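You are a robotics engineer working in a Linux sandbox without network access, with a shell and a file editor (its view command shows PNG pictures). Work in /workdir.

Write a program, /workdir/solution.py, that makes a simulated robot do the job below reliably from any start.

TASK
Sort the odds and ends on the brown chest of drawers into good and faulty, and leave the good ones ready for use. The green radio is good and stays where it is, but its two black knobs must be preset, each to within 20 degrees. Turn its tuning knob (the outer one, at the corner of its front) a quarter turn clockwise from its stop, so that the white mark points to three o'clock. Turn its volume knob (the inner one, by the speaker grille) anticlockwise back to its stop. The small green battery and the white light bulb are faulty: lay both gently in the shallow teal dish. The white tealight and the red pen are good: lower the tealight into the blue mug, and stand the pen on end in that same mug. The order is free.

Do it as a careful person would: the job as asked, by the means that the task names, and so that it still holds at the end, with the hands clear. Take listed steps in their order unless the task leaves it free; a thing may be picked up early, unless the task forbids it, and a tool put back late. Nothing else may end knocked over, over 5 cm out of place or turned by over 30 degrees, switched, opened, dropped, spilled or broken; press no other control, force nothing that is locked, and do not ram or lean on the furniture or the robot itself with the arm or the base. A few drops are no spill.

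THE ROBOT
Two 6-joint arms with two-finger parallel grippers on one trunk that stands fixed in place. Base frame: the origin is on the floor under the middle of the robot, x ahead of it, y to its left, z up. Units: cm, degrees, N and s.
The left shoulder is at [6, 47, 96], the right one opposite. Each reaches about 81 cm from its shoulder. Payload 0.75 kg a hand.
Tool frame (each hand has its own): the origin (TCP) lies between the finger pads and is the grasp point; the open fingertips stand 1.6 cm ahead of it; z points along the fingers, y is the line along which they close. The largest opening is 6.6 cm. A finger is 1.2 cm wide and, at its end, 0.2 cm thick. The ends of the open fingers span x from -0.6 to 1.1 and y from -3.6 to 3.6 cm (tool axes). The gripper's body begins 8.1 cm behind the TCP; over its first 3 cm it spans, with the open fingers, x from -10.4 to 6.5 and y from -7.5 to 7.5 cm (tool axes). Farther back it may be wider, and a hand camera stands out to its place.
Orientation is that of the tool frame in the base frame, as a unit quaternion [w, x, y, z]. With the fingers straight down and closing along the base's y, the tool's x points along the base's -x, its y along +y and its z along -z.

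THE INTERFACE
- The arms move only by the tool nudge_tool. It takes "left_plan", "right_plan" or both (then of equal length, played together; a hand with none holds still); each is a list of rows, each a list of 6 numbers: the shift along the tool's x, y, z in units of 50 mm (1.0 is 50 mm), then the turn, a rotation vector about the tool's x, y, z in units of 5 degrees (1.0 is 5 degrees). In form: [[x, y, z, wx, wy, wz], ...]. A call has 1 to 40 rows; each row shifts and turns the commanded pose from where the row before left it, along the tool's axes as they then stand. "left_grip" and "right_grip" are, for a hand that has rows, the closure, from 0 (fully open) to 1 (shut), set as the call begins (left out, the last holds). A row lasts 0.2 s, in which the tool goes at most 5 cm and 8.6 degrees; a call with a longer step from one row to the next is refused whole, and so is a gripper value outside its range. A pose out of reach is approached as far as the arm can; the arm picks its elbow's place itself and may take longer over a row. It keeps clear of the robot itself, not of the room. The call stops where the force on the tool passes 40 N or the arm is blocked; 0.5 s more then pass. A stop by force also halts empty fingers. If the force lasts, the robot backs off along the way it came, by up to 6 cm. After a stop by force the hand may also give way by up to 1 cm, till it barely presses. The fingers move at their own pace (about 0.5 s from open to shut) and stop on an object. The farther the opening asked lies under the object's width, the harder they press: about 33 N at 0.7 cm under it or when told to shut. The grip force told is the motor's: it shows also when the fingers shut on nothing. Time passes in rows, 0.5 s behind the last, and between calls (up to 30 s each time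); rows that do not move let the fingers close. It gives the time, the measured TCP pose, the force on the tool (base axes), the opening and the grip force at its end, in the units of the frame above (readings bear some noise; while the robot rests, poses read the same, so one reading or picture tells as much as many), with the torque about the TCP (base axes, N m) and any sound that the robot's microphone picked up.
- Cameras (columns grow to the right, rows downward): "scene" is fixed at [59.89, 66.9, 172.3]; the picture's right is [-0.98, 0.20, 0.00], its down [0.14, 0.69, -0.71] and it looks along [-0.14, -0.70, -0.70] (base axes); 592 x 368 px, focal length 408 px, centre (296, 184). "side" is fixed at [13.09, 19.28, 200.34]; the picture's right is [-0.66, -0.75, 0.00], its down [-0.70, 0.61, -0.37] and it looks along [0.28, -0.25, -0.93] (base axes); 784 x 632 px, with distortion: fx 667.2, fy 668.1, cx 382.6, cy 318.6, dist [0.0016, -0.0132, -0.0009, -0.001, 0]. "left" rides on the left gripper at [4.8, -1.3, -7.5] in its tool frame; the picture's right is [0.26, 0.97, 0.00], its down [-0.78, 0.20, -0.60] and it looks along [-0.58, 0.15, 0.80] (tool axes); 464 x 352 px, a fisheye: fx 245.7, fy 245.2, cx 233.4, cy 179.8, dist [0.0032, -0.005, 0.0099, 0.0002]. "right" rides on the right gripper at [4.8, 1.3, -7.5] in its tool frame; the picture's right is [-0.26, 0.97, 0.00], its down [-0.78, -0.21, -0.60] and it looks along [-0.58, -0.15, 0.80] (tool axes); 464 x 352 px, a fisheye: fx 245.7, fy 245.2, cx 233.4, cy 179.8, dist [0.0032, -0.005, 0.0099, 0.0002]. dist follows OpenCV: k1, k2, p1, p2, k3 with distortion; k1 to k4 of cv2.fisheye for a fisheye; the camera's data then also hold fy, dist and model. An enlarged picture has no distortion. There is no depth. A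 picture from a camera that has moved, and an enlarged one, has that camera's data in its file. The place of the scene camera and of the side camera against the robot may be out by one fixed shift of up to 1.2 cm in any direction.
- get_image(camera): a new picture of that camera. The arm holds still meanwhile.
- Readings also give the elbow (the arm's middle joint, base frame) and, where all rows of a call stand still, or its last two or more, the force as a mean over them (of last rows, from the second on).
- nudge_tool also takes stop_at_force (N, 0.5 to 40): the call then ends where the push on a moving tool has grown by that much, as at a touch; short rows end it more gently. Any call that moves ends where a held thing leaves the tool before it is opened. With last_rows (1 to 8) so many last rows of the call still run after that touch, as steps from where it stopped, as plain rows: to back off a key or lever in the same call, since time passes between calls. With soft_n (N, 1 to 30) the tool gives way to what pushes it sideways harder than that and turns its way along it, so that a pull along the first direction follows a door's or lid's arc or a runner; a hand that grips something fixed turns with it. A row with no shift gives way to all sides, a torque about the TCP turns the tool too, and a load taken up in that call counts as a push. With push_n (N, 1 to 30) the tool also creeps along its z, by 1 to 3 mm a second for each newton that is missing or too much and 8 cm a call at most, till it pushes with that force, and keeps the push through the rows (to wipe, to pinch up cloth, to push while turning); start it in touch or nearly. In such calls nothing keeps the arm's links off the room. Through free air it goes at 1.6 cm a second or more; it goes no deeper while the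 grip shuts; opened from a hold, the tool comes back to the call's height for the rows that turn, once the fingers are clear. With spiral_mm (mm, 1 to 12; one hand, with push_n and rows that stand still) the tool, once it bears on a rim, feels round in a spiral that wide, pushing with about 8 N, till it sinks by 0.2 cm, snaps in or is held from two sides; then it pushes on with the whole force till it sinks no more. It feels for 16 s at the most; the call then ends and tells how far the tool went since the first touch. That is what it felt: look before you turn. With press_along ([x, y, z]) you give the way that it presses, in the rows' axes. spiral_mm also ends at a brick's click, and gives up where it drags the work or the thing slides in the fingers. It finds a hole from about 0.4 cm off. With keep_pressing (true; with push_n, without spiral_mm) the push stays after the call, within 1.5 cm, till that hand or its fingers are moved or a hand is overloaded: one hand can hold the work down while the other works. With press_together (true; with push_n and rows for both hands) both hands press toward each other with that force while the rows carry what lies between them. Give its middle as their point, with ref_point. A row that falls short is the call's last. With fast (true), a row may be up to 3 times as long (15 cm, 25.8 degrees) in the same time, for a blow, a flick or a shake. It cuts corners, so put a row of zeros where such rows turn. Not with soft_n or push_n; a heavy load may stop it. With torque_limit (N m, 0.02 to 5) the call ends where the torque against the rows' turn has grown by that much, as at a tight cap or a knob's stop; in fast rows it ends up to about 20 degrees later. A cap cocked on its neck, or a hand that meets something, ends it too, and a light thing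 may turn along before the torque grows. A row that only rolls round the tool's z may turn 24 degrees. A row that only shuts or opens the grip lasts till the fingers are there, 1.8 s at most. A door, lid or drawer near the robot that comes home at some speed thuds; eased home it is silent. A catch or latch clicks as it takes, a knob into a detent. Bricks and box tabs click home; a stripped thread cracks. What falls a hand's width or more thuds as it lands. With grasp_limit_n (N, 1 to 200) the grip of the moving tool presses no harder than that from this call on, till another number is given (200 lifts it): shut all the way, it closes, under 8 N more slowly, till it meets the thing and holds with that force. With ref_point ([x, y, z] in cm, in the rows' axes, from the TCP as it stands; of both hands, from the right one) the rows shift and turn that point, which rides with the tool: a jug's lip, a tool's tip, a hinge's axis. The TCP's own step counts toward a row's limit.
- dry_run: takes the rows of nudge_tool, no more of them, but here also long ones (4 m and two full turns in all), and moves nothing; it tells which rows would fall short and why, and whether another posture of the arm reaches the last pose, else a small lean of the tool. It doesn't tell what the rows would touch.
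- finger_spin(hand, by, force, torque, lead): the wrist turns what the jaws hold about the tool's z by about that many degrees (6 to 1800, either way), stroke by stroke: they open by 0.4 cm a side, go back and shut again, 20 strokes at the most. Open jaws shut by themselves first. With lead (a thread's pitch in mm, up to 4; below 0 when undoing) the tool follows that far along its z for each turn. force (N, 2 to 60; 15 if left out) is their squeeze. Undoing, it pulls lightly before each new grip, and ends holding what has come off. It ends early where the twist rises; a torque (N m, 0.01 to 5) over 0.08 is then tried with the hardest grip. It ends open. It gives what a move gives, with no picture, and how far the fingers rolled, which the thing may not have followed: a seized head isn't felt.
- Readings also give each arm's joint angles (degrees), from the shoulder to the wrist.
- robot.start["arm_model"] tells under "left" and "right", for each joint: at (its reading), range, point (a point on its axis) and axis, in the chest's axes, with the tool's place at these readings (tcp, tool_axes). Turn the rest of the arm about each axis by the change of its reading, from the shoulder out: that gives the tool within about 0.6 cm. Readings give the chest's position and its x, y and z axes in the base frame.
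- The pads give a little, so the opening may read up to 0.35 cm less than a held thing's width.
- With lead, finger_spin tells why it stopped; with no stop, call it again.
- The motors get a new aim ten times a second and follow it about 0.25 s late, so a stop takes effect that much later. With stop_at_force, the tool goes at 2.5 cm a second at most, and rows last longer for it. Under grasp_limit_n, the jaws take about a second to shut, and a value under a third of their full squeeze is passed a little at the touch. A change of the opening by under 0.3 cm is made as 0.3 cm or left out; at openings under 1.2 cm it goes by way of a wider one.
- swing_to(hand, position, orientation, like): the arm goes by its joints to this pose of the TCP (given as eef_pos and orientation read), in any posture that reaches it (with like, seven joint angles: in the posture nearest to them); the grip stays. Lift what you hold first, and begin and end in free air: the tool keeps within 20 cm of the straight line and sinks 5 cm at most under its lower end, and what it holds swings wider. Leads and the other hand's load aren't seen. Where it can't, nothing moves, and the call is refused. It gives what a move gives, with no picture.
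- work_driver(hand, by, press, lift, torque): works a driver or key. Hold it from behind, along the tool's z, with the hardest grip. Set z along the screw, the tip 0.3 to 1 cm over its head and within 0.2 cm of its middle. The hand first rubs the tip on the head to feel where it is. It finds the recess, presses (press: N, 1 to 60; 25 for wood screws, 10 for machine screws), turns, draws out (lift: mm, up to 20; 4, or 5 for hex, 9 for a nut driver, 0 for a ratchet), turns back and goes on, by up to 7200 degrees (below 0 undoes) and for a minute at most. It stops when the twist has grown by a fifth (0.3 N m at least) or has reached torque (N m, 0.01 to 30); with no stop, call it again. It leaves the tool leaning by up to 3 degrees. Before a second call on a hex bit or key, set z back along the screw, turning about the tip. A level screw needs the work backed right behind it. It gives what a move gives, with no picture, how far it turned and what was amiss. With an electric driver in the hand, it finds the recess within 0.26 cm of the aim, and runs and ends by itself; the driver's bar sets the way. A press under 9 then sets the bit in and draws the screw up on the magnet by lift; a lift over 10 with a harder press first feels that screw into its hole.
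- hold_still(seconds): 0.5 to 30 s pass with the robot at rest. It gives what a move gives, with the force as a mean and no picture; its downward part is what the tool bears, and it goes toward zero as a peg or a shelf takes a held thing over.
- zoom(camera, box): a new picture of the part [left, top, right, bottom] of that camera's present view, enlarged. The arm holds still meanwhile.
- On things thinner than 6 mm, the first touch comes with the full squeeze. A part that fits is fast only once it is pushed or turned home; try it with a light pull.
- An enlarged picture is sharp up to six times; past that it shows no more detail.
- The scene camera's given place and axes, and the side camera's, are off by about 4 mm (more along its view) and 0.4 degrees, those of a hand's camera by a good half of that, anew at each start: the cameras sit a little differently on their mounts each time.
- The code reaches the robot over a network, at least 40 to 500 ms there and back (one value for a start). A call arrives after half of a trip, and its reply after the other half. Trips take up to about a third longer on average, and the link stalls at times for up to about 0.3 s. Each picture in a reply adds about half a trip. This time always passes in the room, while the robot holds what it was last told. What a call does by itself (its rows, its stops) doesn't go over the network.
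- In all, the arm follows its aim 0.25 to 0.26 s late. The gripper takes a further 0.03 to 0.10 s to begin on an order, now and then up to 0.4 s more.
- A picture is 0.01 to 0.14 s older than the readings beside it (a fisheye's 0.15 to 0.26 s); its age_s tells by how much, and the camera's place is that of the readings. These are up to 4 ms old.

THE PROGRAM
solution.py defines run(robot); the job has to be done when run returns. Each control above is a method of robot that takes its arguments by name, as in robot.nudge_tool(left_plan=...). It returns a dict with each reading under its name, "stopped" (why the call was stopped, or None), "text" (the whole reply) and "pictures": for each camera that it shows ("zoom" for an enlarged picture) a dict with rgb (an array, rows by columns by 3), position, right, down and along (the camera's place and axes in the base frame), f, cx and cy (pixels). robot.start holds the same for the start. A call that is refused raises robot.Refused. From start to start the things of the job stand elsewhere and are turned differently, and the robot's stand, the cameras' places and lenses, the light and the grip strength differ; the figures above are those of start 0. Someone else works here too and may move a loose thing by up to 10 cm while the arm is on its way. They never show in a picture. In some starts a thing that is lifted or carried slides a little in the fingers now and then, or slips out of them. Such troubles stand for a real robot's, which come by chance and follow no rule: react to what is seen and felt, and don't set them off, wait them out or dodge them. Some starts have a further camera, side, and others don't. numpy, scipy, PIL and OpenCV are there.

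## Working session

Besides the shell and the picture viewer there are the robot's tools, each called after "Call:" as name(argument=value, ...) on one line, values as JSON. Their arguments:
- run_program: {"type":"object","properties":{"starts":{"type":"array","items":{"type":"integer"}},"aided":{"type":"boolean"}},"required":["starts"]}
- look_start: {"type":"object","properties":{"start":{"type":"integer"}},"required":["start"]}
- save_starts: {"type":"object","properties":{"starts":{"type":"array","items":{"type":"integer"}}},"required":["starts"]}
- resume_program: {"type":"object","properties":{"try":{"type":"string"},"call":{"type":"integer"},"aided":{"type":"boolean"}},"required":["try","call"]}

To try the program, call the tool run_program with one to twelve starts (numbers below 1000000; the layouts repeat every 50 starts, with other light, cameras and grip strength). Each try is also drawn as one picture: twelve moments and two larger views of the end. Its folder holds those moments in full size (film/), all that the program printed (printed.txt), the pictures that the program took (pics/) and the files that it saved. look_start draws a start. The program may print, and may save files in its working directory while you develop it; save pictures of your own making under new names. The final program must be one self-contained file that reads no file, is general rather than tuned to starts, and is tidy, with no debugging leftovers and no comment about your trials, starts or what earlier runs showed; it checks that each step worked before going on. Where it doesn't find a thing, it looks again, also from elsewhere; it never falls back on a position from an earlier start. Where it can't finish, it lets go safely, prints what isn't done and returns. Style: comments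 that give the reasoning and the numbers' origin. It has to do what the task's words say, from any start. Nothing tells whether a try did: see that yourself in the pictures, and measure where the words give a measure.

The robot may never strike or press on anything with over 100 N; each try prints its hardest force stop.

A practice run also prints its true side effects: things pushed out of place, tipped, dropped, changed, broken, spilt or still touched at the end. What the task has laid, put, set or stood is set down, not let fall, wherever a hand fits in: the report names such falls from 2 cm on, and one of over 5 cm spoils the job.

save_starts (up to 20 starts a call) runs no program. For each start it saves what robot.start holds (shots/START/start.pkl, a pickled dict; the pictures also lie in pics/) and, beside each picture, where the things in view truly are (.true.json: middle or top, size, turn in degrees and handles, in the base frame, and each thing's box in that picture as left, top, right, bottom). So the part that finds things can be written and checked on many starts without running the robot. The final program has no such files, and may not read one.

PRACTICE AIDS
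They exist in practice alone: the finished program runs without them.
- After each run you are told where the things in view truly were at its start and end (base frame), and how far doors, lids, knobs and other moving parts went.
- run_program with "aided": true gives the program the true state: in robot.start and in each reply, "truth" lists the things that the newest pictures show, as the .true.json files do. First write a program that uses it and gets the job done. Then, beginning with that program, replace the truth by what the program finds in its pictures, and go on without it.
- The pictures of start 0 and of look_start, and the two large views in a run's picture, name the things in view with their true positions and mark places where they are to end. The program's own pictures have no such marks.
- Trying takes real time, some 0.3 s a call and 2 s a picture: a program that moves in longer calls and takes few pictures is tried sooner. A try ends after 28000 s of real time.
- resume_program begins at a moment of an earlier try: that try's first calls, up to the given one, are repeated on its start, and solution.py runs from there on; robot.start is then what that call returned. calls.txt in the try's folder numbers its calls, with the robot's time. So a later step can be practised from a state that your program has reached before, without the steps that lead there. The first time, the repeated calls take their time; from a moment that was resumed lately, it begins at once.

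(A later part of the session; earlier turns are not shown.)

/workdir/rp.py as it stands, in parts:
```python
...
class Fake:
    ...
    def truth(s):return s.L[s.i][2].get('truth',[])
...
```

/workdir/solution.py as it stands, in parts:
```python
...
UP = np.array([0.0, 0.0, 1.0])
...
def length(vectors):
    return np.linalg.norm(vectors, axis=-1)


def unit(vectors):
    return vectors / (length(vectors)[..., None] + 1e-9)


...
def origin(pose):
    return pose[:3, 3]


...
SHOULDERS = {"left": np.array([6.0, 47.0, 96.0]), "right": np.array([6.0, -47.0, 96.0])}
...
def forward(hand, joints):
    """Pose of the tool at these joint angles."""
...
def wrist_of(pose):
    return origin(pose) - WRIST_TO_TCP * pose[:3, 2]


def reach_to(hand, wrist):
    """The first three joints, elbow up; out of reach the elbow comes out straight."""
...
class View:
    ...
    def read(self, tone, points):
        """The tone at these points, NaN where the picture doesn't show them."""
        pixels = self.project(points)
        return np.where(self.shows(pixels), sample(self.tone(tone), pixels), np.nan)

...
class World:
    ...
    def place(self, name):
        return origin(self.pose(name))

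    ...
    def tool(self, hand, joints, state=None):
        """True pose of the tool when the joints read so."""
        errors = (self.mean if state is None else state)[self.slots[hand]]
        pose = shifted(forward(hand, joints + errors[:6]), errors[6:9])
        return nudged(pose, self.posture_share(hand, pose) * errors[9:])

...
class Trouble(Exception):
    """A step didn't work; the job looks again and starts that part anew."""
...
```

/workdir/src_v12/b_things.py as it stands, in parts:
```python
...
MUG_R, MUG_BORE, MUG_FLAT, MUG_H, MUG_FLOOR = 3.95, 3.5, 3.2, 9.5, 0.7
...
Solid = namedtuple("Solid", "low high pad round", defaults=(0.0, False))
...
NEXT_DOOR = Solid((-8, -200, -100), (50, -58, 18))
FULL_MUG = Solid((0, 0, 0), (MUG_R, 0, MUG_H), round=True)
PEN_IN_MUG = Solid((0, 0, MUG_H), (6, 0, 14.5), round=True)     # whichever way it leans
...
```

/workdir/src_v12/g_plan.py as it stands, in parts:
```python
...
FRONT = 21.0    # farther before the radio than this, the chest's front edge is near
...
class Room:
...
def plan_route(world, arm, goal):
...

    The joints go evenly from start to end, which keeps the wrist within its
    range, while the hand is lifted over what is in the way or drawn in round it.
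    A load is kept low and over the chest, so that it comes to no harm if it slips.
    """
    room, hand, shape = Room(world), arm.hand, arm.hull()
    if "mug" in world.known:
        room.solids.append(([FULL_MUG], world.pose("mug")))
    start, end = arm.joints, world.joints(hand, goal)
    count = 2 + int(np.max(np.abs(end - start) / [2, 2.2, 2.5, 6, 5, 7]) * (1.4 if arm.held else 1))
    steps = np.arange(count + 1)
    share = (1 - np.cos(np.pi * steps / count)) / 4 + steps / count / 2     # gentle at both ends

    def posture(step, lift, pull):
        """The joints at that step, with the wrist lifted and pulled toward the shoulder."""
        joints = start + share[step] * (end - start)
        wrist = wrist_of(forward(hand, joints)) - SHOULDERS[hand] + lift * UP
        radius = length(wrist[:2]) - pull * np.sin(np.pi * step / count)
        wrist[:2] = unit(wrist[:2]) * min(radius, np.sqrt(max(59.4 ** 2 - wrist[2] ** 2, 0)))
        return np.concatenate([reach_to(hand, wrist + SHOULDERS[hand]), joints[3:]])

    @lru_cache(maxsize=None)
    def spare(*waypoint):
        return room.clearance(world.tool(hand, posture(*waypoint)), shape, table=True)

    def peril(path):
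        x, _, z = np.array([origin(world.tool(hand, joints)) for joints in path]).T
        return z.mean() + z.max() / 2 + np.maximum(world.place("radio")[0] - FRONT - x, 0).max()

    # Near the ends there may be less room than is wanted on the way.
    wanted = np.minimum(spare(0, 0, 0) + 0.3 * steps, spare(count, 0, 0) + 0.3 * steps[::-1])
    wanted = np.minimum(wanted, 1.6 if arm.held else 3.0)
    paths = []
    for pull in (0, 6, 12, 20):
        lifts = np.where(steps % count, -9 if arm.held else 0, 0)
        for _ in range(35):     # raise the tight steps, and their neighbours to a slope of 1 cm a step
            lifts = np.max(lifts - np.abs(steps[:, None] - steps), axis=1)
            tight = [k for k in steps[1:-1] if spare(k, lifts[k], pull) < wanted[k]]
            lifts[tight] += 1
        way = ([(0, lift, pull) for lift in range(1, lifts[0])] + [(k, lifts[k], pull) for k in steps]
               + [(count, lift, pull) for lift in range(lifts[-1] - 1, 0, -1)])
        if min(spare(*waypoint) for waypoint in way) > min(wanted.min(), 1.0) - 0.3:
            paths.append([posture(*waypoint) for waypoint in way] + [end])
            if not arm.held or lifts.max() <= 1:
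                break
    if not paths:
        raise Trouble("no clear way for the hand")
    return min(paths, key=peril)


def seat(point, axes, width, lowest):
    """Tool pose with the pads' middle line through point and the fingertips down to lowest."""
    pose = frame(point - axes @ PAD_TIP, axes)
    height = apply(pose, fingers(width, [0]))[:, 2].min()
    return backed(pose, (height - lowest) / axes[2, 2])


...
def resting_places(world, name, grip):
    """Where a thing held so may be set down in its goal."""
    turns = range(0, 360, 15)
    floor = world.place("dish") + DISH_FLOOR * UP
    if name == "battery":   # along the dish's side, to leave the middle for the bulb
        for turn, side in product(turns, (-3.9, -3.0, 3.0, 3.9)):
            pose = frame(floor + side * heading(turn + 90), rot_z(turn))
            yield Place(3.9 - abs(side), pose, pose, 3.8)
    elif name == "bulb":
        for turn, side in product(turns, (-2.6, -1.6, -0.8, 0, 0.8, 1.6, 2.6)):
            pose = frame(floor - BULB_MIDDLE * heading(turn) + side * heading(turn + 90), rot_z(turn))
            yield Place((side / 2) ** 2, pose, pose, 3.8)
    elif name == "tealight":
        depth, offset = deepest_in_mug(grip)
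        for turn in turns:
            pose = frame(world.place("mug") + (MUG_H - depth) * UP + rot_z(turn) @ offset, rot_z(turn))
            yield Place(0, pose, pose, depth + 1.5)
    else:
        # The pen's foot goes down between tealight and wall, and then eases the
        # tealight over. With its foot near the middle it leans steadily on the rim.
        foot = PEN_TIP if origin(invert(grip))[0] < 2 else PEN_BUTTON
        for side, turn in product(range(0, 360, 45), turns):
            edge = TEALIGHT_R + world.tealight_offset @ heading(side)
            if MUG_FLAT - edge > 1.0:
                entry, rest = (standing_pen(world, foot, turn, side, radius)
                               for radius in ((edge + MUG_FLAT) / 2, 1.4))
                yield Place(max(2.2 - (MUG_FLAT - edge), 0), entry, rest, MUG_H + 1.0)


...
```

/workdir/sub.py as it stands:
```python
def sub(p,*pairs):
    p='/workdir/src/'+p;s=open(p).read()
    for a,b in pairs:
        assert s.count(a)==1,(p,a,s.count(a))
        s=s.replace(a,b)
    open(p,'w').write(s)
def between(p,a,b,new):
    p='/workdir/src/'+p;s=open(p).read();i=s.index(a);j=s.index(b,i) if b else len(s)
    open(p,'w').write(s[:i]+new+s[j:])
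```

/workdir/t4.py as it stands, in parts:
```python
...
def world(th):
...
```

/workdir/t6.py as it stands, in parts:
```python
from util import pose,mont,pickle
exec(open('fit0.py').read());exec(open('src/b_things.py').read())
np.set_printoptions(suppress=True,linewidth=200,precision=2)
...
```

```bash
cd /workdir; cat src/d_view.py; cat gr.py; cat rt.py
```

```text
# -------------------------------------------------------------------- pictures

# Each tone is high on its thing and low on what lies round it. The factors
# make a typical edge a step of 30 to 80.
TONES = {
    "white": lambda r, g, b: 0.5 * np.minimum(np.minimum(r, g), b),
    "green": lambda r, g, b: np.maximum(g - np.maximum(r, b), -6),    # brown and teal alike
    "black": lambda r, g, b: np.maximum(r, b) - g,      # against the radio's green
    "teal": lambda r, g, b: 0.5 * ((g + b) / 2 - r),
    "blue": lambda r, g, b: 0.6 * (b - (r + g) / 2),
    "red": lambda r, g, b: 0.7 * (r - g),
    "cork": lambda r, g, b: 0.4 * (r + g) - 0.3 * b,
    "dark": lambda r, g, b: -45 * np.log(r + 8),
    "redness": lambda r, g, b: (r + 8) / (np.maximum(g, b) + 8),
}

# Points of an outline (base frame), their pixels and outward normals there.
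Rim = namedtuple("Rim", "points pixels normals tone")


def sample(image, pixels, border=cv2.BORDER_REPLICATE):
    grid = np.float32(np.clip(np.atleast_2d(pixels), -9, 9999))
    grid = grid.reshape(-1, grid.shape[-2], 2)
    values = cv2.remap(image, grid[..., 0], grid[..., 1], cv2.INTER_LINEAR, borderMode=border)
    return values.reshape(np.shape(pixels)[:-1])


class View:
    """A picture, with pose as the best guess of where its camera truly stood."""

    def __init__(self, picture):
        self.channels = cv2.split(cv2.GaussianBlur(np.float32(picture["rgb"]), (0, 0), 0.6))
        self.given = self.pose = camera_pose(picture)
        self.focal = np.array([picture["f"], picture.get("fy", picture["f"])])
        self.centre = np.array([picture["cx"], picture["cy"]])
        self.fisheye = picture.get("model") == "fisheye"
        self.distortion = picture.get("dist")
        self.tones = {}
        self.free = np.ones(self.channels[0].shape, np.float32)
        if self.fisheye:    # the corners lie outside the lens's circle
            rows, columns = np.indices(self.free.shape)
            radius = np.hypot(columns - self.centre[0], rows - self.centre[1])
            self.free[radius > 1.06 * self.focal[0]] = 0

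    def tone(self, name):
        if name not in self.tones:
            self.tones[name] = TONES[name](*self.channels)
        return self.tones[name]

    def project(self, points):
        local = (points - origin(self.pose)) @ self.pose[:3, :3]
        across, depth = local[..., :2], local[..., 2:]
        if self.fisheye:
            angle = np.arctan2(length(across)[..., None], depth)
            flat = unit(across) * angle * np.polyval([*self.distortion[::-1], 1], angle ** 2)
        else:
            flat = across / np.maximum(depth, 1e-3)
            if self.distortion is not None:
                k1, k2, p1, p2, k3 = self.distortion
                square = np.minimum(length(flat)[..., None] ** 2, 1)
                skew = 2 * (np.clip(flat, -1, 1) @ [p2, p1])[..., None]
                flat = flat * (np.polyval([k3, k2, k1, 1], square) + skew) + square * [p2, p1]
        return flat * self.focal + self.centre

    def gradient(self, points):
        """Pixels moved per cm that the points move: shape (..., 2, 3)."""
        pixels = self.project(points)
        return np.stack([self.project(points + 0.01 * axis) - pixels for axis in np.eye(3)], -1) / 0.01

    def scale(self, point):
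        """Pixels per cm at that point."""
        return self.focal[0] / length(point - origin(self.pose))

    def shows(self, pixels):
        return sample(self.free, pixels, cv2.BORDER_CONSTANT) > 0.99

    def read(self, tone, points):
        """The tone at these points, NaN where the picture doesn't show them."""
        pixels = self.project(points)
        return np.where(self.shows(pixels), sample(self.tone(tone), pixels), np.nan)

    def rim(self, points, tone, count):
        """Evenly spaced samples of the outline of a convex cloud of points."""
        rays = points - origin(self.pose)
        ahead = unit(unit(rays).mean(0))
        across = unit(np.cross(ahead, [0.3, 0.5, 0.1]))
        flat = rays @ np.array([across, np.cross(ahead, across)]).T
        flat /= np.maximum(rays @ ahead, 0.1)[:, None]
        hull = cv2.convexHull(np.float32(flat * 1000), returnPoints=False)[:, 0]
        hull = np.append(hull, hull[0])
        run = np.append(0, np.cumsum(length(np.diff(flat[hull], axis=0))))
        marks = (np.arange(count) + 0.5) / count * run[-1]
        edge = np.stack([np.interp(marks, run, points[hull, k]) for k in range(3)], 1)
        pixels = self.project(edge)
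        normals = unit(np.roll(pixels, -1, 0) - np.roll(pixels, 1, 0))[:, ::-1] * [1, -1]
        if np.sum((pixels - pixels.mean(0)) * normals) < 0:
            normals = -normals
        return Rim(edge, pixels, normals, tone)

    def rims(self, parts, pose):
        return [self.rim(apply(pose, points), *rest) for points, *rest in parts]

    def brown_share(self, rim):
        """How much of what lies just outside an outline has the chest's colour."""
        pixels = rim.pixels + rim.normals * (1.5 + 0.8 * self.scale(rim.points[0]))
        r, g, b = (sample(channel, pixels) for channel in self.channels)
        brown, shown = (r > 1.05 * g) & (r > 1.02 * b) & (r < 1.8 * g), self.shows(pixels)
        return (brown & shown).sum() / max(shown.sum(), 1)

    def cover(self, points):
        """Ignore the part of the picture behind these points, and 5 pixels more."""
        polygon = [np.int32(np.clip(self.rim(points, None, 120).pixels, -3000, 3000))]
        cv2.fillPoly(self.free, polygon, 0)
        cv2.polylines(self.free, polygon, True, 0, 10)


def camera_pose(picture):
    return frame(picture["position"], np.array([picture[k] for k in ("right", "down", "along")]).T)


def find_patches(view, name):
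    """Places (x, y, heading) of patches with about the thing's colour and area.

    The picture is laid out flat at the thing's height over all that the arms
    can reach. Several thresholds are tried, as the light differs.
    """
    look, cell = LOOKS[name], 0.25
    xs, ys = np.arange(18, 84, cell), np.arange(-62, 60, cell)
    grid = np.stack(np.broadcast_arrays(xs[:, None], ys, TABLE + look.level), -1)
    plan = view.read(look.parts[0][1], grid)
    if np.isnan(plan).all():
        return []
    plan = np.nan_to_num(plan - np.nanpercentile(plan, 35))
    found = []
    for threshold in (14, 22, 33, 48, 66):
        mask = cv2.morphologyEx(np.uint8(plan > threshold), cv2.MORPH_CLOSE, np.ones((3, 3)))
        count, labels, stats, _ = cv2.connectedComponentsWithStats(mask)
        misfit = np.abs(np.log(stats[:, cv2.CC_STAT_AREA] * cell ** 2 / look.area))
        for label in np.flatnonzero(misfit[1:] < (2.2 if name == "mug" else 1.3)) + 1:
            points = grid[labels == label][:, :2]
            long_axis = np.linalg.eigh(np.cov(points.T))[1][:, 1]
            rank = misfit[label] - plan[labels == label].mean() / 40
            found.append((rank, *points.mean(0), bearing(long_axis)))
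    places = []
    for _, *place in sorted(found):
        if all(length(np.subtract(place, other)[:2]) > 1.5 for other in places):
            places.append(place)
    return places[:6]


def snap(view, parts, pose, spread, radius):
    """Slide the thing's outline up to radius cm onto the strongest steps in tone.

    Returns their strength and the pose changed in the way most likely under
    the covariance spread.
    """
    reach = radius * view.scale(origin(pose))
    step = max(1.0, reach / 12)
    ticks = np.arange(-int(reach / step), int(reach / step) + 1) * step
    shifts = np.stack(np.meshgrid(ticks, ticks), -1).reshape(-1, 1, 2)
    scores, rims = 0, view.rims(parts, pose)
    for rim in rims:
        pixels, gap = rim.pixels[::2] + shifts, rim.normals[::2] * (step + 0.7)
        fall = sample(view.tone(rim.tone), pixels - gap) - sample(view.tone(rim.tone), pixels + gap)
        scores = scores + (np.clip(fall, -10, 40) * view.shows(pixels)).mean(1)
    middle = rims[0].points.mean(0)
    moves = pixel_jacobian(view.gradient(middle), middle - origin(pose))
    gain = spread @ moves.T @ np.linalg.inv(moves @ spread @ moves.T + 0.1 * np.eye(2))
    return scores.max(), nudged(pose, gain @ shifts[scores.argmax(), 0])


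def pixel_jacobian(gradient, levers):
    """Extend pixels per cm of shift by pixels per degree of turn."""
    return np.concatenate([gradient, np.radians(np.cross(levers, gradient))], -1)


def find_edges(view, rim, reach):
    """Offset (pixels) and height of the best fall in tone along each normal."""
    half = int(2 * reach) + 6
    offsets = np.arange(-half, half + 1) / 2
    lines = rim.pixels[:, None] + offsets[:, None] * rim.normals[:, None]
    slope = np.arange(1, 6) * np.exp(-np.arange(1, 6) ** 2 / 12)
    kernel = np.float32([np.r_[slope[::-1], 0, -slope] / slope.sum()])
    fall = cv2.filter2D(sample(view.tone(rim.tone), lines), -1, kernel)
    shown = cv2.erode(np.uint8(view.shows(lines)), np.ones((1, 9))) > 0
    peaks = fall * shown * (fall >= cv2.dilate(fall, np.ones((1, 3))))
    best = (peaks * np.exp(-0.5 * (offsets / reach) ** 2))[:, 6:-6].argmax(1) + 6
    rows = np.arange(len(best))
    before, peak, after = (fall[rows, best + k] for k in (-1, 0, 1))
    between = (before - after) / np.minimum(2 * (before - 2 * peak + after), -1e-6)
    return offsets[best] + np.clip(between, -0.5, 0.5) / 2, peaks[rows, best], shown[:, half]


# shown: share of the outline in view; match: share of that which lies on an
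# edge; contrast: median step there; surprise: squared Mahalanobis distance.
Fit = namedtuple("Fit", "pose covariance shown match contrast surprise")


def fit_outline(view, parts, expected, spread, start, hidden):
    """Most likely pose of a thing, given its edges and the pose that was expected."""
    scale = min(view.scale(origin(start)), 18)
    tolerance = 0.9 + 0.06 * scale      # a pixel of blur, and the shapes are good to 0.6 mm
    pose, prior, unhidden = start, np.linalg.inv(spread), None
    for reach in 1.5 + scale * np.array([0.7, 0.45, 0.25, 0.15, 0.1]):
        rims = view.rims(parts, pose)
        points, pixels, normals = (np.concatenate(column) for column in list(zip(*rims))[:3])
        offsets, falls, shown = map(np.concatenate, zip(*[find_edges(view, r, reach) for r in rims]))
        if unhidden is None:
            unhidden = ~hidden(points)
        shown &= unhidden
        trust = np.clip((falls - 4) / 10, 0, 1) * shown
        gradient = np.einsum("nij,ni->nj", view.gradient(points), normals)
        jacobian = pixel_jacobian(gradient, points - origin(pose))
        change, errors = np.zeros(6), offsets
        for width in (reach, reach / 2, reach / 3):
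            # Robust weights; 2 tolerances per sample, as neighbours err alike.
            weights = trust / (1 + (errors / max(width, tolerance)) ** 2) ** 2 / (2 * tolerance) ** 2
            information = prior + jacobian.T @ (jacobian * weights[:, None])
            change = np.linalg.solve(information, jacobian.T @ (weights * offsets)
                                     - prior @ difference(pose, expected))
            errors = offsets - jacobian @ change
        pose = nudged(pose, change)
    good = (trust > 0.3) & (np.abs(errors) < tolerance)
    moved = difference(pose, expected)
    return Fit(pose, np.linalg.inv(information), shown.mean(), good.sum() / max(shown.sum(), 1),
               np.median(falls[good]) if good.any() else 0.0, moved @ prior @ moved)


# measured grips per look
exec(open('rp.py').read().split("if __name__")[0])
def hook(R,G,job,cam,v):
    if R.i>int(os.environ.get('HI',999)):raise Done('')
    if cam in HANDS and job.arms[cam].held:
        a=job.arms[cam];p=apply(a.grip,AXES[a.held][0]);ax=a.grip[:3,:3]@AXES[a.held][1]
        if a.held in('pen','battery'):p=p+ax*((PAD_TIP-p)@ax)
        print(R.dir[18:],R.i,a.held,p.round(2),ax.round(2),a.width,flush=True)
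replay(sys.argv[1],hook)
# planned routes with a load: rt.py RUN first last
exec(open('rp.py').read().split("if __name__")[0])
lo,hi=int(sys.argv[2]),int(sys.argv[3]);done=[]
def hook(R,G,job,cam,v):
    if R.i>hi:raise Done('')
    if done:return
    done.append(1);pr=G['plan_route']
    if 'znoside' in os.environ.get('H',''):job.fixed=['scene']
    def route(w,arm,goal):
        p=pr(w,arm,goal)
        if arm.held and R.i>=lo:
            print('route after',R.i,arm.held,len(p));room=G['Room'](w)
            for k,j in enumerate(p[:int(os.environ.get('N',22))]):
                P=w.tool(arm.hand,j);S=apply(P@arm.grip,SKINS[arm.held]);low=S[S[:,2].argmin()]
                print(' ',k,origin(P).round(1),'low',low.round(1),'clear %.1f'%room.clearance(P,arm.hull(),True),j.round(1))
        return p
    G['plan_route']=route
replay(sys.argv[1],hook)
```

```bash
cd /workdir; ls runs | tail -30; cat rp.py; cat hv.py
```

```text
020_start403
020_start404
020_start405
020_start413
020_start414
021_start415
022_start20
022_start21
022_start22
022_start23
022_start24
022_start25
022_start26
022_start27
022_start28
022_start29
023_start27
024_start27
025_start461
025_start462
025_start70
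025_start71
025_start72
025_start73
025_start74
025_start75
025_start76
025_start77
025_start78
025_start79
# offline replay: python3 rp.py RUN [first last]  -> overlays v/o_*.png, errors per look
exec(open('dev.py').read())
class Done(BaseException):pass
class Fake:
    class Refused(Exception):pass
    def __init__(s,run):
        s.dir=glob.glob(f'/workdir/runs/{run}*')[0];s.L=pickle.load(open(s.dir+'/log.pkl','rb'));s.i=0
        s.files=[f for f in sorted(glob.glob(s.dir+'/pics/*.png')) if '/000_' not in f]
        s.start=s.L[0][2];k=0
        for c,p in s.start['pictures'].items():p['file']=f'{s.dir}/pics/000_{c}.png';p['rgb']=cv2.imread(p['file'])[...,::-1].copy()
        for n,a,r in s.L[1:]:
            if isinstance(r,dict):
                for c,p in r['pictures'].items():
                    if k<len(s.files): p['file']=s.files[k];assert c in p['file'],(c,p['file'])
                    k+=1
    def __getattr__(s,name):
        def call(**k):
            # tolerate extra or missing moves: pictures keep the two in step
            j=s.i+1
            if name=='get_image':
                while j<len(s.L) and s.L[j][0]!='get_image':j+=1
                if j>=len(s.L) or s.L[j][1]!=k:raise Done(f'diverged at {j}')
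            elif j>=len(s.L):raise Done('end')
            elif s.L[j][0]!=name:
                return next(r for n,a,r in s.L[s.i::-1] if n in(name,'start'))
            s.i=j;r=s.L[j][2]
            if isinstance(r,str):raise s.Refused(r)
            r=dict(r,pictures={c:dict(p,rgb=cv2.imread(p['file'])[...,::-1].copy()) for c,p in r['pictures'].items()})
            return r
        return call
    def truth(s):return s.L[s.i][2].get('truth',[])
def replay(run,hook,own=True):
    R=Fake(run);G={}
    src=open(R.dir+'/solution.py').read().split('# ======== development')[0] if own else SRC
    exec(compile(src,R.dir+'/solution.py' if own else '/tmp/all.py','exec'),G)
    full=open(R.dir+'/solution.py').read()
    if "_DROP" in full:G['_LOG']=[];exec(full[full.index('import random as _random'):],G)
    look=G['Job'].look
    def l(job,cam,pic=None):
        v=look(job,cam,pic);hook(R,G,job,cam,v);return v
    G['Job'].look=l
    try:G['run'](R)
    except Done as e:print(e)
def tile(R,job,cam,v):
    im=overlay(v,job.world,v.seen,1)
    if cam in HANDS and job.arms[cam].held:
        a=job.arms[cam]
        for r in v.rims(LOOKS[a.held].parts,a.pose@a.grip):
            for u in r.pixels:
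                if abs(u).max()<5000:cv2.circle(im,tuple(np.int32(u+.5)),1,(0,255,0),-1)
    im=cv2.resize(im,(464,352));cv2.putText(im,'#%d'%R.i,(30,345),0,.6,(0,255,255),2);return im
if __name__=='__main__':
    a=[x for x in sys.argv[1:] if x!='new'];lo,hi=(int(a[1]),int(a[2])) if len(a)>2 else(0,9999);ims=[]
    def hook(R,G,job,cam,v):
        if R.i>hi:raise Done('')
        if R.i<lo:return
        T=truths(R.truth());w=job.world;o=[]
        for n in sorted(v.seen):
            if n in T:o.append('%s %.1f %.1f'%(n[:4],*(w.place(n)[:2]-T[n][:2])))
            else:o.append(n[:4]+'?')
        print(R.i,cam[:2],' | '.join(o),'MISS' if w.missing else '',*w.missing);ims.append(tile(R,job,cam,v))
    replay(a[0],hook,'new' not in sys.argv)
    for k in range(0,len(ims),16):cv2.imwrite('v/o%d.png'%(k//16),mont(ims[k:k+16],4,464))
# tiles of given looks: hv.py RUN:i,j RUN:k
exec(open('rp.py').read().split("if __name__")[0])
ims=[]
for a in sys.argv[1:]:
    run,idx=a.split(':');idx=list(map(int,idx.split(',')))
    def hook(R,G,job,cam,v):
        if R.i in idx:ims.append(tile(R,job,cam,v))
        if R.i>=max(idx):raise Done('')
    replay(run,hook)
cv2.imwrite('v/o0.png',mont(ims,3,464))
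```

```bash
cd /workdir; cat src/e_world.py
```

```text
# ------------------------------------------------------- what is known, and how well

# The hands lie up to 2 cm and 9 degrees from where they are read. Most of that
# acts like fixed offsets of the six joints (largest at the wrist) and of the
# arm's foot. About 0.3 cm and 1 degree remain, which change with the posture.
ARM_SPREAD = [1, 2, 2, 4, 4, 4] + [0.6] * 3
POSTURE_SPREAD = [0.3] * 3 + [1.0] * 3
CAMERA_SPREAD = [0.8] * 3 + [0.4] * 3   # the fixed cameras, from their data sheet
NEW_SPREAD = [6, 6, 40]                 # a thing just found: x, y, heading


class World:
    """Kalman filter over the things' places and the errors of arms and cameras."""

    def __init__(self):
        spreads = {hand: ARM_SPREAD + POSTURE_SPREAD for hand in HANDS}
        spreads.update(scene=CAMERA_SPREAD, side=CAMERA_SPREAD)
        spreads.update({name: NEW_SPREAD for name in LOOKS})
        ends = np.cumsum([len(spread) for spread in spreads.values()])
        self.slots = {key: np.arange(end - len(spreads[key]), end) for key, end in zip(spreads, ends)}
        self.mean = np.zeros(ends[-1])
        self.covariance = np.diag(np.concatenate(list(spreads.values())) ** 2.0)
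        self.looked_from = {hand: np.eye(4) for hand in HANDS}
        self.known = set()      # things whose place on the chest is known
        self.missing = set()    # those that a hand camera didn't find there
        self.taken = set()      # things in a hand or in the mug, which aren't searched for
        self.fallen = set()     # things that slipped, and so may lean on another
        self.pen_stands = False
        self.handle_votes = np.zeros(36)
        self.tip_votes = 0.0
        self.tealight_offset = np.zeros(3)      # from the mug's middle, once it is in

    # -- poses

    def pose(self, name, state=None):
        x, y, turn = (self.mean if state is None else state)[self.slots[name]]
        if name == "mug":
            turn = 10.0 * self.handle_votes.argmax()
        level = DISH_FLOOR if name != "dish" and self.in_dish((x, y)) else 0.0
        return frame((x, y, TABLE + level), rot_z(turn))

    def place(self, name):
        return origin(self.pose(name))

    def found(self, name):
        return name in self.known - self.missing

    def in_dish(self, point):
        return "dish" in self.known and length(point[:2] - self.mean[self.slots["dish"]][:2]) < DISH_R - 0.7

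    def posture_share(self, hand, pose):
        """How much of the posture's error at the last look still holds at this pose."""
        change = difference(pose, self.looked_from[hand])
        return np.exp(-(length(change[:3]) / 16) ** 2 - (length(change[3:]) / 40) ** 2)

    def tool(self, hand, joints, state=None):
        """True pose of the tool when the joints read so."""
        errors = (self.mean if state is None else state)[self.slots[hand]]
        pose = shifted(forward(hand, joints + errors[:6]), errors[6:9])
        return nudged(pose, self.posture_share(hand, pose) * errors[9:])

    def joints(self, hand, pose):
        """What the joints must read for the tool to be truly at this pose."""
        errors = self.mean[self.slots[hand]]
        pose = nudged(pose, -self.posture_share(hand, pose) * errors[9:])
        return inverse(hand, shifted(pose, -errors[6:9])) - errors[:6]

    def camera(self, camera, view, state=None):
        """True pose of the camera that took this picture."""
        if camera in HANDS:
            return self.tool(camera, view.joints, state) @ view.mount
        return nudged(view.given, (self.mean if state is None else state)[self.slots[camera]])

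    def hidden(self, view, points, name):
        """Which points lie behind another thing, seen from the camera."""
        rays = points[:, None] + unit(origin(view.pose) - points)[:, None] * np.arange(0.8, 24, 0.6)[:, None]
        rays[length(rays - points[:, None]) > length(origin(view.pose) - points)[:, None]] = 0
        behind = np.zeros(len(points), bool)
        for other in self.known & {"radio", "mug", "bulb", "dish"} - {name}:
            behind |= (solid_distance(SOLIDS[other], self.pose(other), rays) < 0.25).any(1)
        return behind

    # -- changes

    def loosen(self, name, shift, turn):
        """Allow for the thing having moved by about that much."""
        slot = self.slots[name]
        self.covariance[slot, slot] += np.square([shift, shift, turn])

    def put(self, name, pose):
        """Expect a thing where it was let go."""
        place = (*origin(pose)[:2], bearing(pose[:, 0]))
        self.mean, self.covariance = self.afresh(name, place, [1.2, 1.2, 12])
        self.taken.discard(name)
        self.known.add(name)

    def lose(self, name, pose):
        """Note where a thing got away, to search from there."""
        self.put(name, pose)
        self.loosen(name, 2.0, 30)
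        self.missing.add(name)
        self.fallen.add(name)

    def take(self, name):
        self.known.discard(name)
        self.taken.add(name)

    def afresh(self, name, place, spread):
        """Mean and covariance with all that was known of this thing replaced."""
        mean, covariance, slot = self.mean.copy(), self.covariance.copy(), self.slots[name]
        mean[slot] = place
        covariance[slot] = covariance[:, slot] = 0
        covariance[slot, slot] = np.square(spread)
        return mean, covariance

    def change_posture(self, hand, joints):
        """Let the posture's error fade by how far the hand went since its last look."""
        pose, slot = self.tool(hand, joints), self.slots[hand][9:]
        share = min(self.posture_share(hand, pose), 0.99)
        self.mean[slot] *= share
        self.covariance[slot] *= share
        self.covariance[:, slot] *= share
        self.covariance[slot, slot] += (1 - share ** 2) * np.square(POSTURE_SPREAD)
        self.looked_from[hand] = pose

    # -- pictures

    def absorb(self, camera, view):
        """Find the things in a picture and learn from them; returns those seen."""
        if camera in HANDS:
            self.change_posture(camera, view.joints)
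        seen = set()
        for name in LOOKS:
            view.pose = self.camera(camera, view)
            if name not in self.taken and self.sight(camera, view, name):
                seen.add(name)
        view.pose = self.camera(camera, view)
        if "mug" in seen:
            self.vote_on_handle(view)
        if "pen" in seen:
            self.vote_on_tip(view)
        return seen

    def sight(self, camera, view, name):
        """Look for a thing where it was and, unless it is plainly there, elsewhere."""
        best, to_beat = None, LOOKS[name].match
        if name in self.known:
            self.loosen(name, 0.03, 0.2)
            guess = self.expect(camera, view, name, self.mean, self.covariance)
            radius = min(2.5 * np.sqrt(np.linalg.eigvalsh(guess.spread[:3, :3])[-1]), 6)
            start = snap(view, guess.parts, guess.pose, guess.spread, radius)[1]
            fit = self.measure(view, name, guess, start)
            if fit.shown > 0.3 and fit.match > 0.55 and fit.surprise < 22:
                best, to_beat = (guess, fit), max(to_beat, fit.match + 0.17)
            elif fit.shown > 0.6 and camera in HANDS and self.seen_from_above(view, name):
                self.missing.add(name)
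        if to_beat < 1:
            for guess, fit in self.search(camera, view, name):
                if fit.match > to_beat:
                    best, to_beat = (guess, fit), fit.match
        if best is None:
            return False
        guess, fit = best
        if name == "pen" and guess.mean is not self.mean:
            self.tip_votes = 0.0
        gain = guess.covariance @ guess.jacobian.T @ np.linalg.inv(guess.spread)
        self.mean = guess.mean + gain @ difference(fit.pose, guess.pose)
        covariance = guess.covariance - gain @ (guess.spread - fit.covariance) @ gain.T
        self.covariance = (covariance + covariance.T) / 2
        self.known.add(name)
        self.missing.discard(name)
        return True

    def seen_from_above(self, view, name):
        """From lower down a thing may stand against the white wall, which spoils its outline."""
        top = self.place(name) + LOOKS[name].parts[0][0][:, 2].max() * UP
        return unit(origin(view.pose) - top)[2] > 0.6

    def search(self, camera, view, name):
        """Fit the thing to the most promising patches of its colour; yields sound fits.

        A thing is moved by 10 cm at most, so patches farther off count only
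        once it has been missed.
        """
        look, starts = LOOKS[name], []
        middle = look.parts[0][0].mean(0) * [1, 1, 0]
        for x, y, long_axis in find_patches(view, name):
            patch = np.array([x, y, TABLE + look.level])
            if self.found(name) and length(patch - self.place(name)) > 17:
                continue
            if name != "radio" and self.hidden(view, patch[None], name)[0]:
                continue
            for turn in look.turns or [long_axis]:
                place = patch - rot_z(turn) @ middle
                guess = self.expect(camera, view, name, *self.afresh(name, (*place[:2], turn), NEW_SPREAD))
                radius = 7 if name in ("radio", "mug", "dish") else 2
                starts.append((*snap(view, guess.parts, guess.pose, guess.spread, radius), guess))
        for _, start, guess in sorted(starts, key=lambda start: -start[0])[:3]:
            fit = self.measure(view, name, guess, start)
            # Wood must show round a low thing, and more of it round a small one, which is easier to mistake.
            wood = view.brown_share(view.rims(guess.parts, fit.pose)[0]) > (0.6 if look.area < 20 else 0.3)
            on_chest = wood or name in ("radio", "mug") or self.in_dish(origin(fit.pose))
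            if fit.shown > 0.6 and fit.surprise < 14 and fit.contrast > 17 and on_chest:
                yield guess, fit

    def measure(self, view, name, guess, start):
        return fit_outline(view, guess.parts, guess.pose, guess.spread, start,
                           lambda points: self.hidden(view, points, name))

    def expect(self, camera, view, name, mean, covariance):
        """Where the thing should appear under this belief, and how far off that may be."""
        pose = self.pose(name, mean)
        jacobian = np.zeros((6, len(mean)))
        jacobian[[0, 1, 5], self.slots[name]] = 1
        for index in self.slots[camera]:
            state = mean.copy()
            state[index] += 0.1
            apparent = view.pose @ invert(self.camera(camera, view, state)) @ pose
            jacobian[:, index] = difference(apparent, pose) / 0.1
        # Each sighting errs by itself: blur changes a thing's size and so its
        # distance by 2 %, and its place by 0.6 pixels; the shapes are good to 0.5 mm.
        ray, blur = origin(pose) - origin(view.pose), 0.05 + 0.6 / view.scale(origin(pose))
        noise = np.diag(np.square([blur, blur, blur, 1.5, 1.5, 0.7]))
        noise[:3, :3] += np.outer(ray, ray) * 0.02 ** 2
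        if name in self.fallen:     # a tealight on the pen stands 1 cm high and 25 degrees aslant
            noise += np.diag(np.square([0, 0, 0.5, 12, 12, 0]))
        parts = LOOKS[name].parts
        if name == "radio" and unit(ray) @ pose[:3, 0] < 0.3:
            parts = parts[:1]       # its front is seen edge on
        return Guess(mean, covariance, parts, pose, jacobian, jacobian @ covariance @ jacobian.T + noise)

    def vote_on_handle(self, view):
        """The mug's handle is where blue shows beside its body."""
        loop = np.array([[5, 0, 8.1], [6.3, 0, 7.7], [7.1, 0, 6.5], [7, 0, 5], [6.1, 0, 3.5], [5, 0, 2.7]])
        place = self.place("mug")
        points = np.array([apply(frame(place, rot_z(turn)), loop) for turn in range(0, 360, 10)])
        body = np.float32(view.rims(LOOKS["mug"].parts, frame(place))[0].pixels)
        beside = [[cv2.pointPolygonTest(body, tuple(pixel), True) < -2 for pixel in row]
                  for row in view.project(points)]
        blue = np.nan_to_num(np.clip(view.read("blue", points) / 15, -1, 1))
        self.handle_votes = 0.8 * self.handle_votes + (blue * beside).sum(1)

    def vote_on_tip(self, view):
        """The pen's tip is at the end where the black grip follows the barrel."""
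        along = np.linspace(4.8, 7, 8)[:, None]
        ends = [view.read("cork", apply(self.pose("pen"), sign * along * [1, 0, 0] + UP * PEN_R))
                for sign in (1, -1)]
        beside = [view.read("cork", apply(self.pose("pen"), sign * along * [1, 0, 0] + [0, 1.8, 0]))
                  for sign in (1, -1)]
        darker = np.nan_to_num(np.clip(1 - np.divide(ends, np.maximum(beside, 1)), -0.1, 0.6) - 0.2)
        self.tip_votes += (darker[0] - darker[1]).mean() * view.scale(self.place("pen"))
        if self.tip_votes < 0:
            self.mean[self.slots["pen"][2]] += 180
            self.tip_votes *= -1


# A belief about the world, with the thing's pose under it, the derivative of
# that pose as the camera would see it, and its covariance.
Guess = namedtuple("Guess", "mean covariance parts pose jacobian spread")


def read_mark(view, world, knob):
    """Where a knob's white mark points, in degrees clockwise from 12 o'clock."""
    pose = world.pose("radio") @ frame(KNOBS[knob])
    parts = [(lathe([-1, 0, 0], [(0, KNOB_R), (KNOB_LENGTH, KNOB_R)]), "black", 48)]
    spread = np.diag(np.square([0.1, 0.3, 0.3, 0.5, 0.5, 0.5]))
    fit = fit_outline(view, parts, pose, spread, pose, lambda points: points[:, 2] < TABLE)
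    angles = np.arange(0, 360, 3)
    spokes = np.array([rot_x(angle) @ UP for angle in angles])[:, None] * np.linspace(0.55, 1.05, 6)[:, None]
    white = np.nan_to_num(view.read("white", apply(fit.pose, spokes - [MARK_HEIGHT, 0, 0]))).mean(1)
    peak = np.maximum(white - (white.max() + np.median(white)) / 2, 0)
    if fit.match < 0.5 or white.max() < np.median(white) + 12 or np.count_nonzero(peak) > 15:
        raise Trouble(f"the {knob} knob's mark can't be made out")
    return np.degrees(np.angle(peak @ np.exp(1j * np.radians(angles))))


def tealight_in_mug(view, world):
    """Whether the tealight lies in the mug; if so, its offset from the middle is noted.

    Little light gets down there, but its top is still brighter than the floor
    round it, by a step of about 20 in the dark tone.
    """
    offsets = block(np.arange(-1.6, 1.7, 0.1), np.arange(-1.6, 1.7, 0.1), [0])
    offsets = offsets[length(offsets) < 1.65]
    ring = lathe(UP, [(0, 1)], count=36)
    middles = (world.place("mug") + (MUG_FLOOR + TEALIGHT_H) * UP + offsets)[:, None]
    inner, outer = middles + ring * (TEALIGHT_R - 0.15), middles + ring * (TEALIGHT_R + 0.2)
    steps = np.clip(view.read("dark", outer) - view.read("dark", inner), -15, 25)
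    steps[~through_rim(view, world, outer, -0.2)] = np.nan
    scores = np.nansum(steps, 1) / np.maximum(np.isfinite(steps).sum(1), len(ring) / 2)
    if scores.max() > 6:
        world.tealight_offset = offsets[scores.argmax()]
    return scores.max() > 6


def pen_in_mug(view, world):
    """Whether the pen's barrel, which is far redder than wood, fills 0.5 cm2 of the mug's opening."""
    cells = np.arange(-MUG_BORE, MUG_BORE, 0.1)
    points = block(cells, cells, [MUG_H])
    points = world.place("mug") + points[length(points[:, :2]) < MUG_BORE]
    return np.sum(view.read("redness", points) > 1.55) * 0.1 ** 2 > 0.5


def through_rim(view, world, points, margin):
    """Which of these points in the mug can be seen through its opening."""
    rim, rays = world.place("mug") + MUG_H * UP, origin(view.pose) - points
    crossings = points + rays * ((rim - points)[..., 2:] / rays[..., 2:])
    return length(crossings - rim) < MUG_BORE + margin
```

```bash
cd /workdir; python3 - <<'E'
from sub import *
between('g_plan.py','    start, end = arm.joints, world.joints(hand, goal)','    @lru_cache','''    start, end = arm.joints, world.joints(hand, goal)
    fewest = 2 + int(np.max(np.abs(end - start) / [2, 2.2, 2.5, 6, 5, 7]) * (1.4 if arm.held else 1))

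    def posture(part, lift, pull):
        """The joints at that part of the way, with the wrist lifted and pulled toward the shoulder."""
        joints = start + (end - start) * (part / 2 + (1 - np.cos(np.pi * part)) / 4)    # gentle at the ends
        wrist = wrist_of(forward(hand, joints)) - SHOULDERS[hand] + lift * UP
        radius = length(wrist[:2]) - pull * np.sin(np.pi * part)
        wrist[:2] = unit(wrist[:2]) * min(radius, np.sqrt(max(59.4 ** 2 - wrist[2] ** 2, 0)))
        return np.concatenate([reach_to(hand, wrist + SHOULDERS[hand]), joints[3:]])

''')
between('g_plan.py','    def peril(path):','def seat(','''    def peril(path):
        """How far the load could fall, how near it comes to the chest's edge, and how long it is under way."""
        places = np.array([origin(world.tool(hand, joints)) for joints in path])
        outside = max(world.place("radio")[0] - FRONT - places[:, 0].min(), 0)
        return places[:, 2].mean() + places[:, 2].max() / 2 + outside + length(np.diff(places, axis=0)).sum() / 6

    paths = []
    for pull in (0, 6, 12, 20):
        count = max(fewest, 2 * pull)       # so the pull adds 1.6 cm a step at most
        steps = np.arange(count + 1)
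        # Near the ends there may be less room than is wanted on the way.
        wanted = np.minimum(spare(0, 0, 0) + 0.3 * steps, spare(1, 0, 0) + 0.3 * steps[::-1])
        wanted = np.minimum(wanted, 1.6 if arm.held else 3.0)
        lifts = np.where(steps % count, -9 if arm.held else 0, 0)
        for _ in range(35):     # raise the tight steps, and their neighbours to a slope of 1 cm a step
            lifts = np.max(lifts - np.abs(steps[:, None] - steps), axis=1)
            tight = [k for k in steps[1:-1] if spare(k / count, lifts[k], pull) < wanted[k]]
            lifts[tight] += 1
        way = ([(0, lift, pull) for lift in range(1, lifts[0])] + [(k / count, lifts[k], pull) for k in steps]
               + [(1, lift, pull) for lift in range(lifts[-1] - 1, 0, -1)])
        if min(spare(*waypoint) for waypoint in way) > min(wanted.min(), 1.0) - 0.3:
            paths.append([posture(*waypoint) for waypoint in way] + [end])
            if not arm.held or lifts.max() <= 1:
                break
    if not paths:
        raise Trouble("no clear way for the hand")
    return min(paths, key=peril)


''')
sub('g_plan.py',('depth + 1.5)','depth + 2.2)'),('MUG_H + 1.0)','MUG_H + 1.6)'))
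sub('b_things.py',('FULL_MUG = Solid((0, 0, 0), (MUG_R, 0, MUG_H), round=True)','FULL_MUG = Solid((0, 0, 0), (MUG_R, 0, MUG_H + 0.6), round=True)    # with room for a load to slide'))
E
./mk.sh; awk 'length>110' src/*.py
cat > hd.py <<'E'
# dataset of held looks: hd.py RUN
exec(open('rp.py').read().split("if __name__")[0])
R=Fake(sys.argv[1]);G={}
exec(compile(open(R.dir+'/solution.py').read().split('# ======== development')[0],'x','exec'),G)
out=[];mg=G['Arm'].measure_grip
def m(a,v):
    d=dict(run=sys.argv[1],i=R.i,held=a.held,grip=a.grip.copy(),mount=a.mount.copy(),width=a.width,hand=a.hand,pose=a.pose,
           pic=R.L[R.i][2]['pictures'][a.hand],truth=R.truth())
    mg(a,v);d['after']=a.grip.copy();out.append(d)
G['Arm'].measure_grip=m
try:G['run'](R)
except Done as e:print(e)
pickle.dump(out,open('/tmp/hd_%s.pkl'%sys.argv[1],'wb'))
E
nproc; ls runs | grep -E '^(019|020|022|025)_' | tr '\n' ' '
```

```text
1837 solution.py
        """How far the load could fall, how near it comes to the chest's edge, and how long it is under way."""
        return places[:, 2].mean() + places[:, 2].max() / 2 + outside + length(np.diff(places, axis=0)).sum() / 6
2
019_start400 019_start401 019_start402 019_start406 019_start407 019_start408 019_start409 019_start410 020_start403 020_start404 020_start405 020_start413 020_start414 022_start20 022_start21 022_start22 022_start23 022_start24 022_start25 022_start26 022_start27 022_start28 022_start29 025_start461 025_start462 025_start70 025_start71 025_start72 025_start73 025_start74 025_start75 025_start76 025_start77 025_start78 025_start79 
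```

```bash
cd /workdir; python3 - <<'E'
from sub import *
sub('g_plan.py',('''        """How far the load could fall, how near it comes to the chest's edge, and how long it is under way."""''','''        """Grows with how far the load could fall, how far it leaves the chest, and the way's length."""'''),
('''        return places[:, 2].mean() + places[:, 2].max() / 2 + outside + length(np.diff(places, axis=0)).sum() / 6''',
'''        travel = length(np.diff(places, axis=0)).sum()
        return places[:, 2].mean() + places[:, 2].max() / 2 + outside + travel / 6'''))
E
./mk.sh; time (ls runs | grep -E '^(020|025)_' | OMP_NUM_THREADS=1 xargs -P2 -n1 timeout 250 python3 hd.py); ls /tmp/hd_* | wc -l
```

```text
1838 solution.py
diverged at 5
diverged at 5
diverged at 5
diverged at 5
diverged at 5
All done.
All done.
All done.
All done.
All done.
Trouble: the pen isn't where it was.
All done.
All done.
Trouble: the mug or the tealight has moved.
Trouble: the mug or the tealight has moved.
All done.
All done.
All done.
Trouble: the pen slipped out of the hand.
All done.
All done.
17
real	2m58.781s
user	5m20.888s
sys	0m14.421s
```

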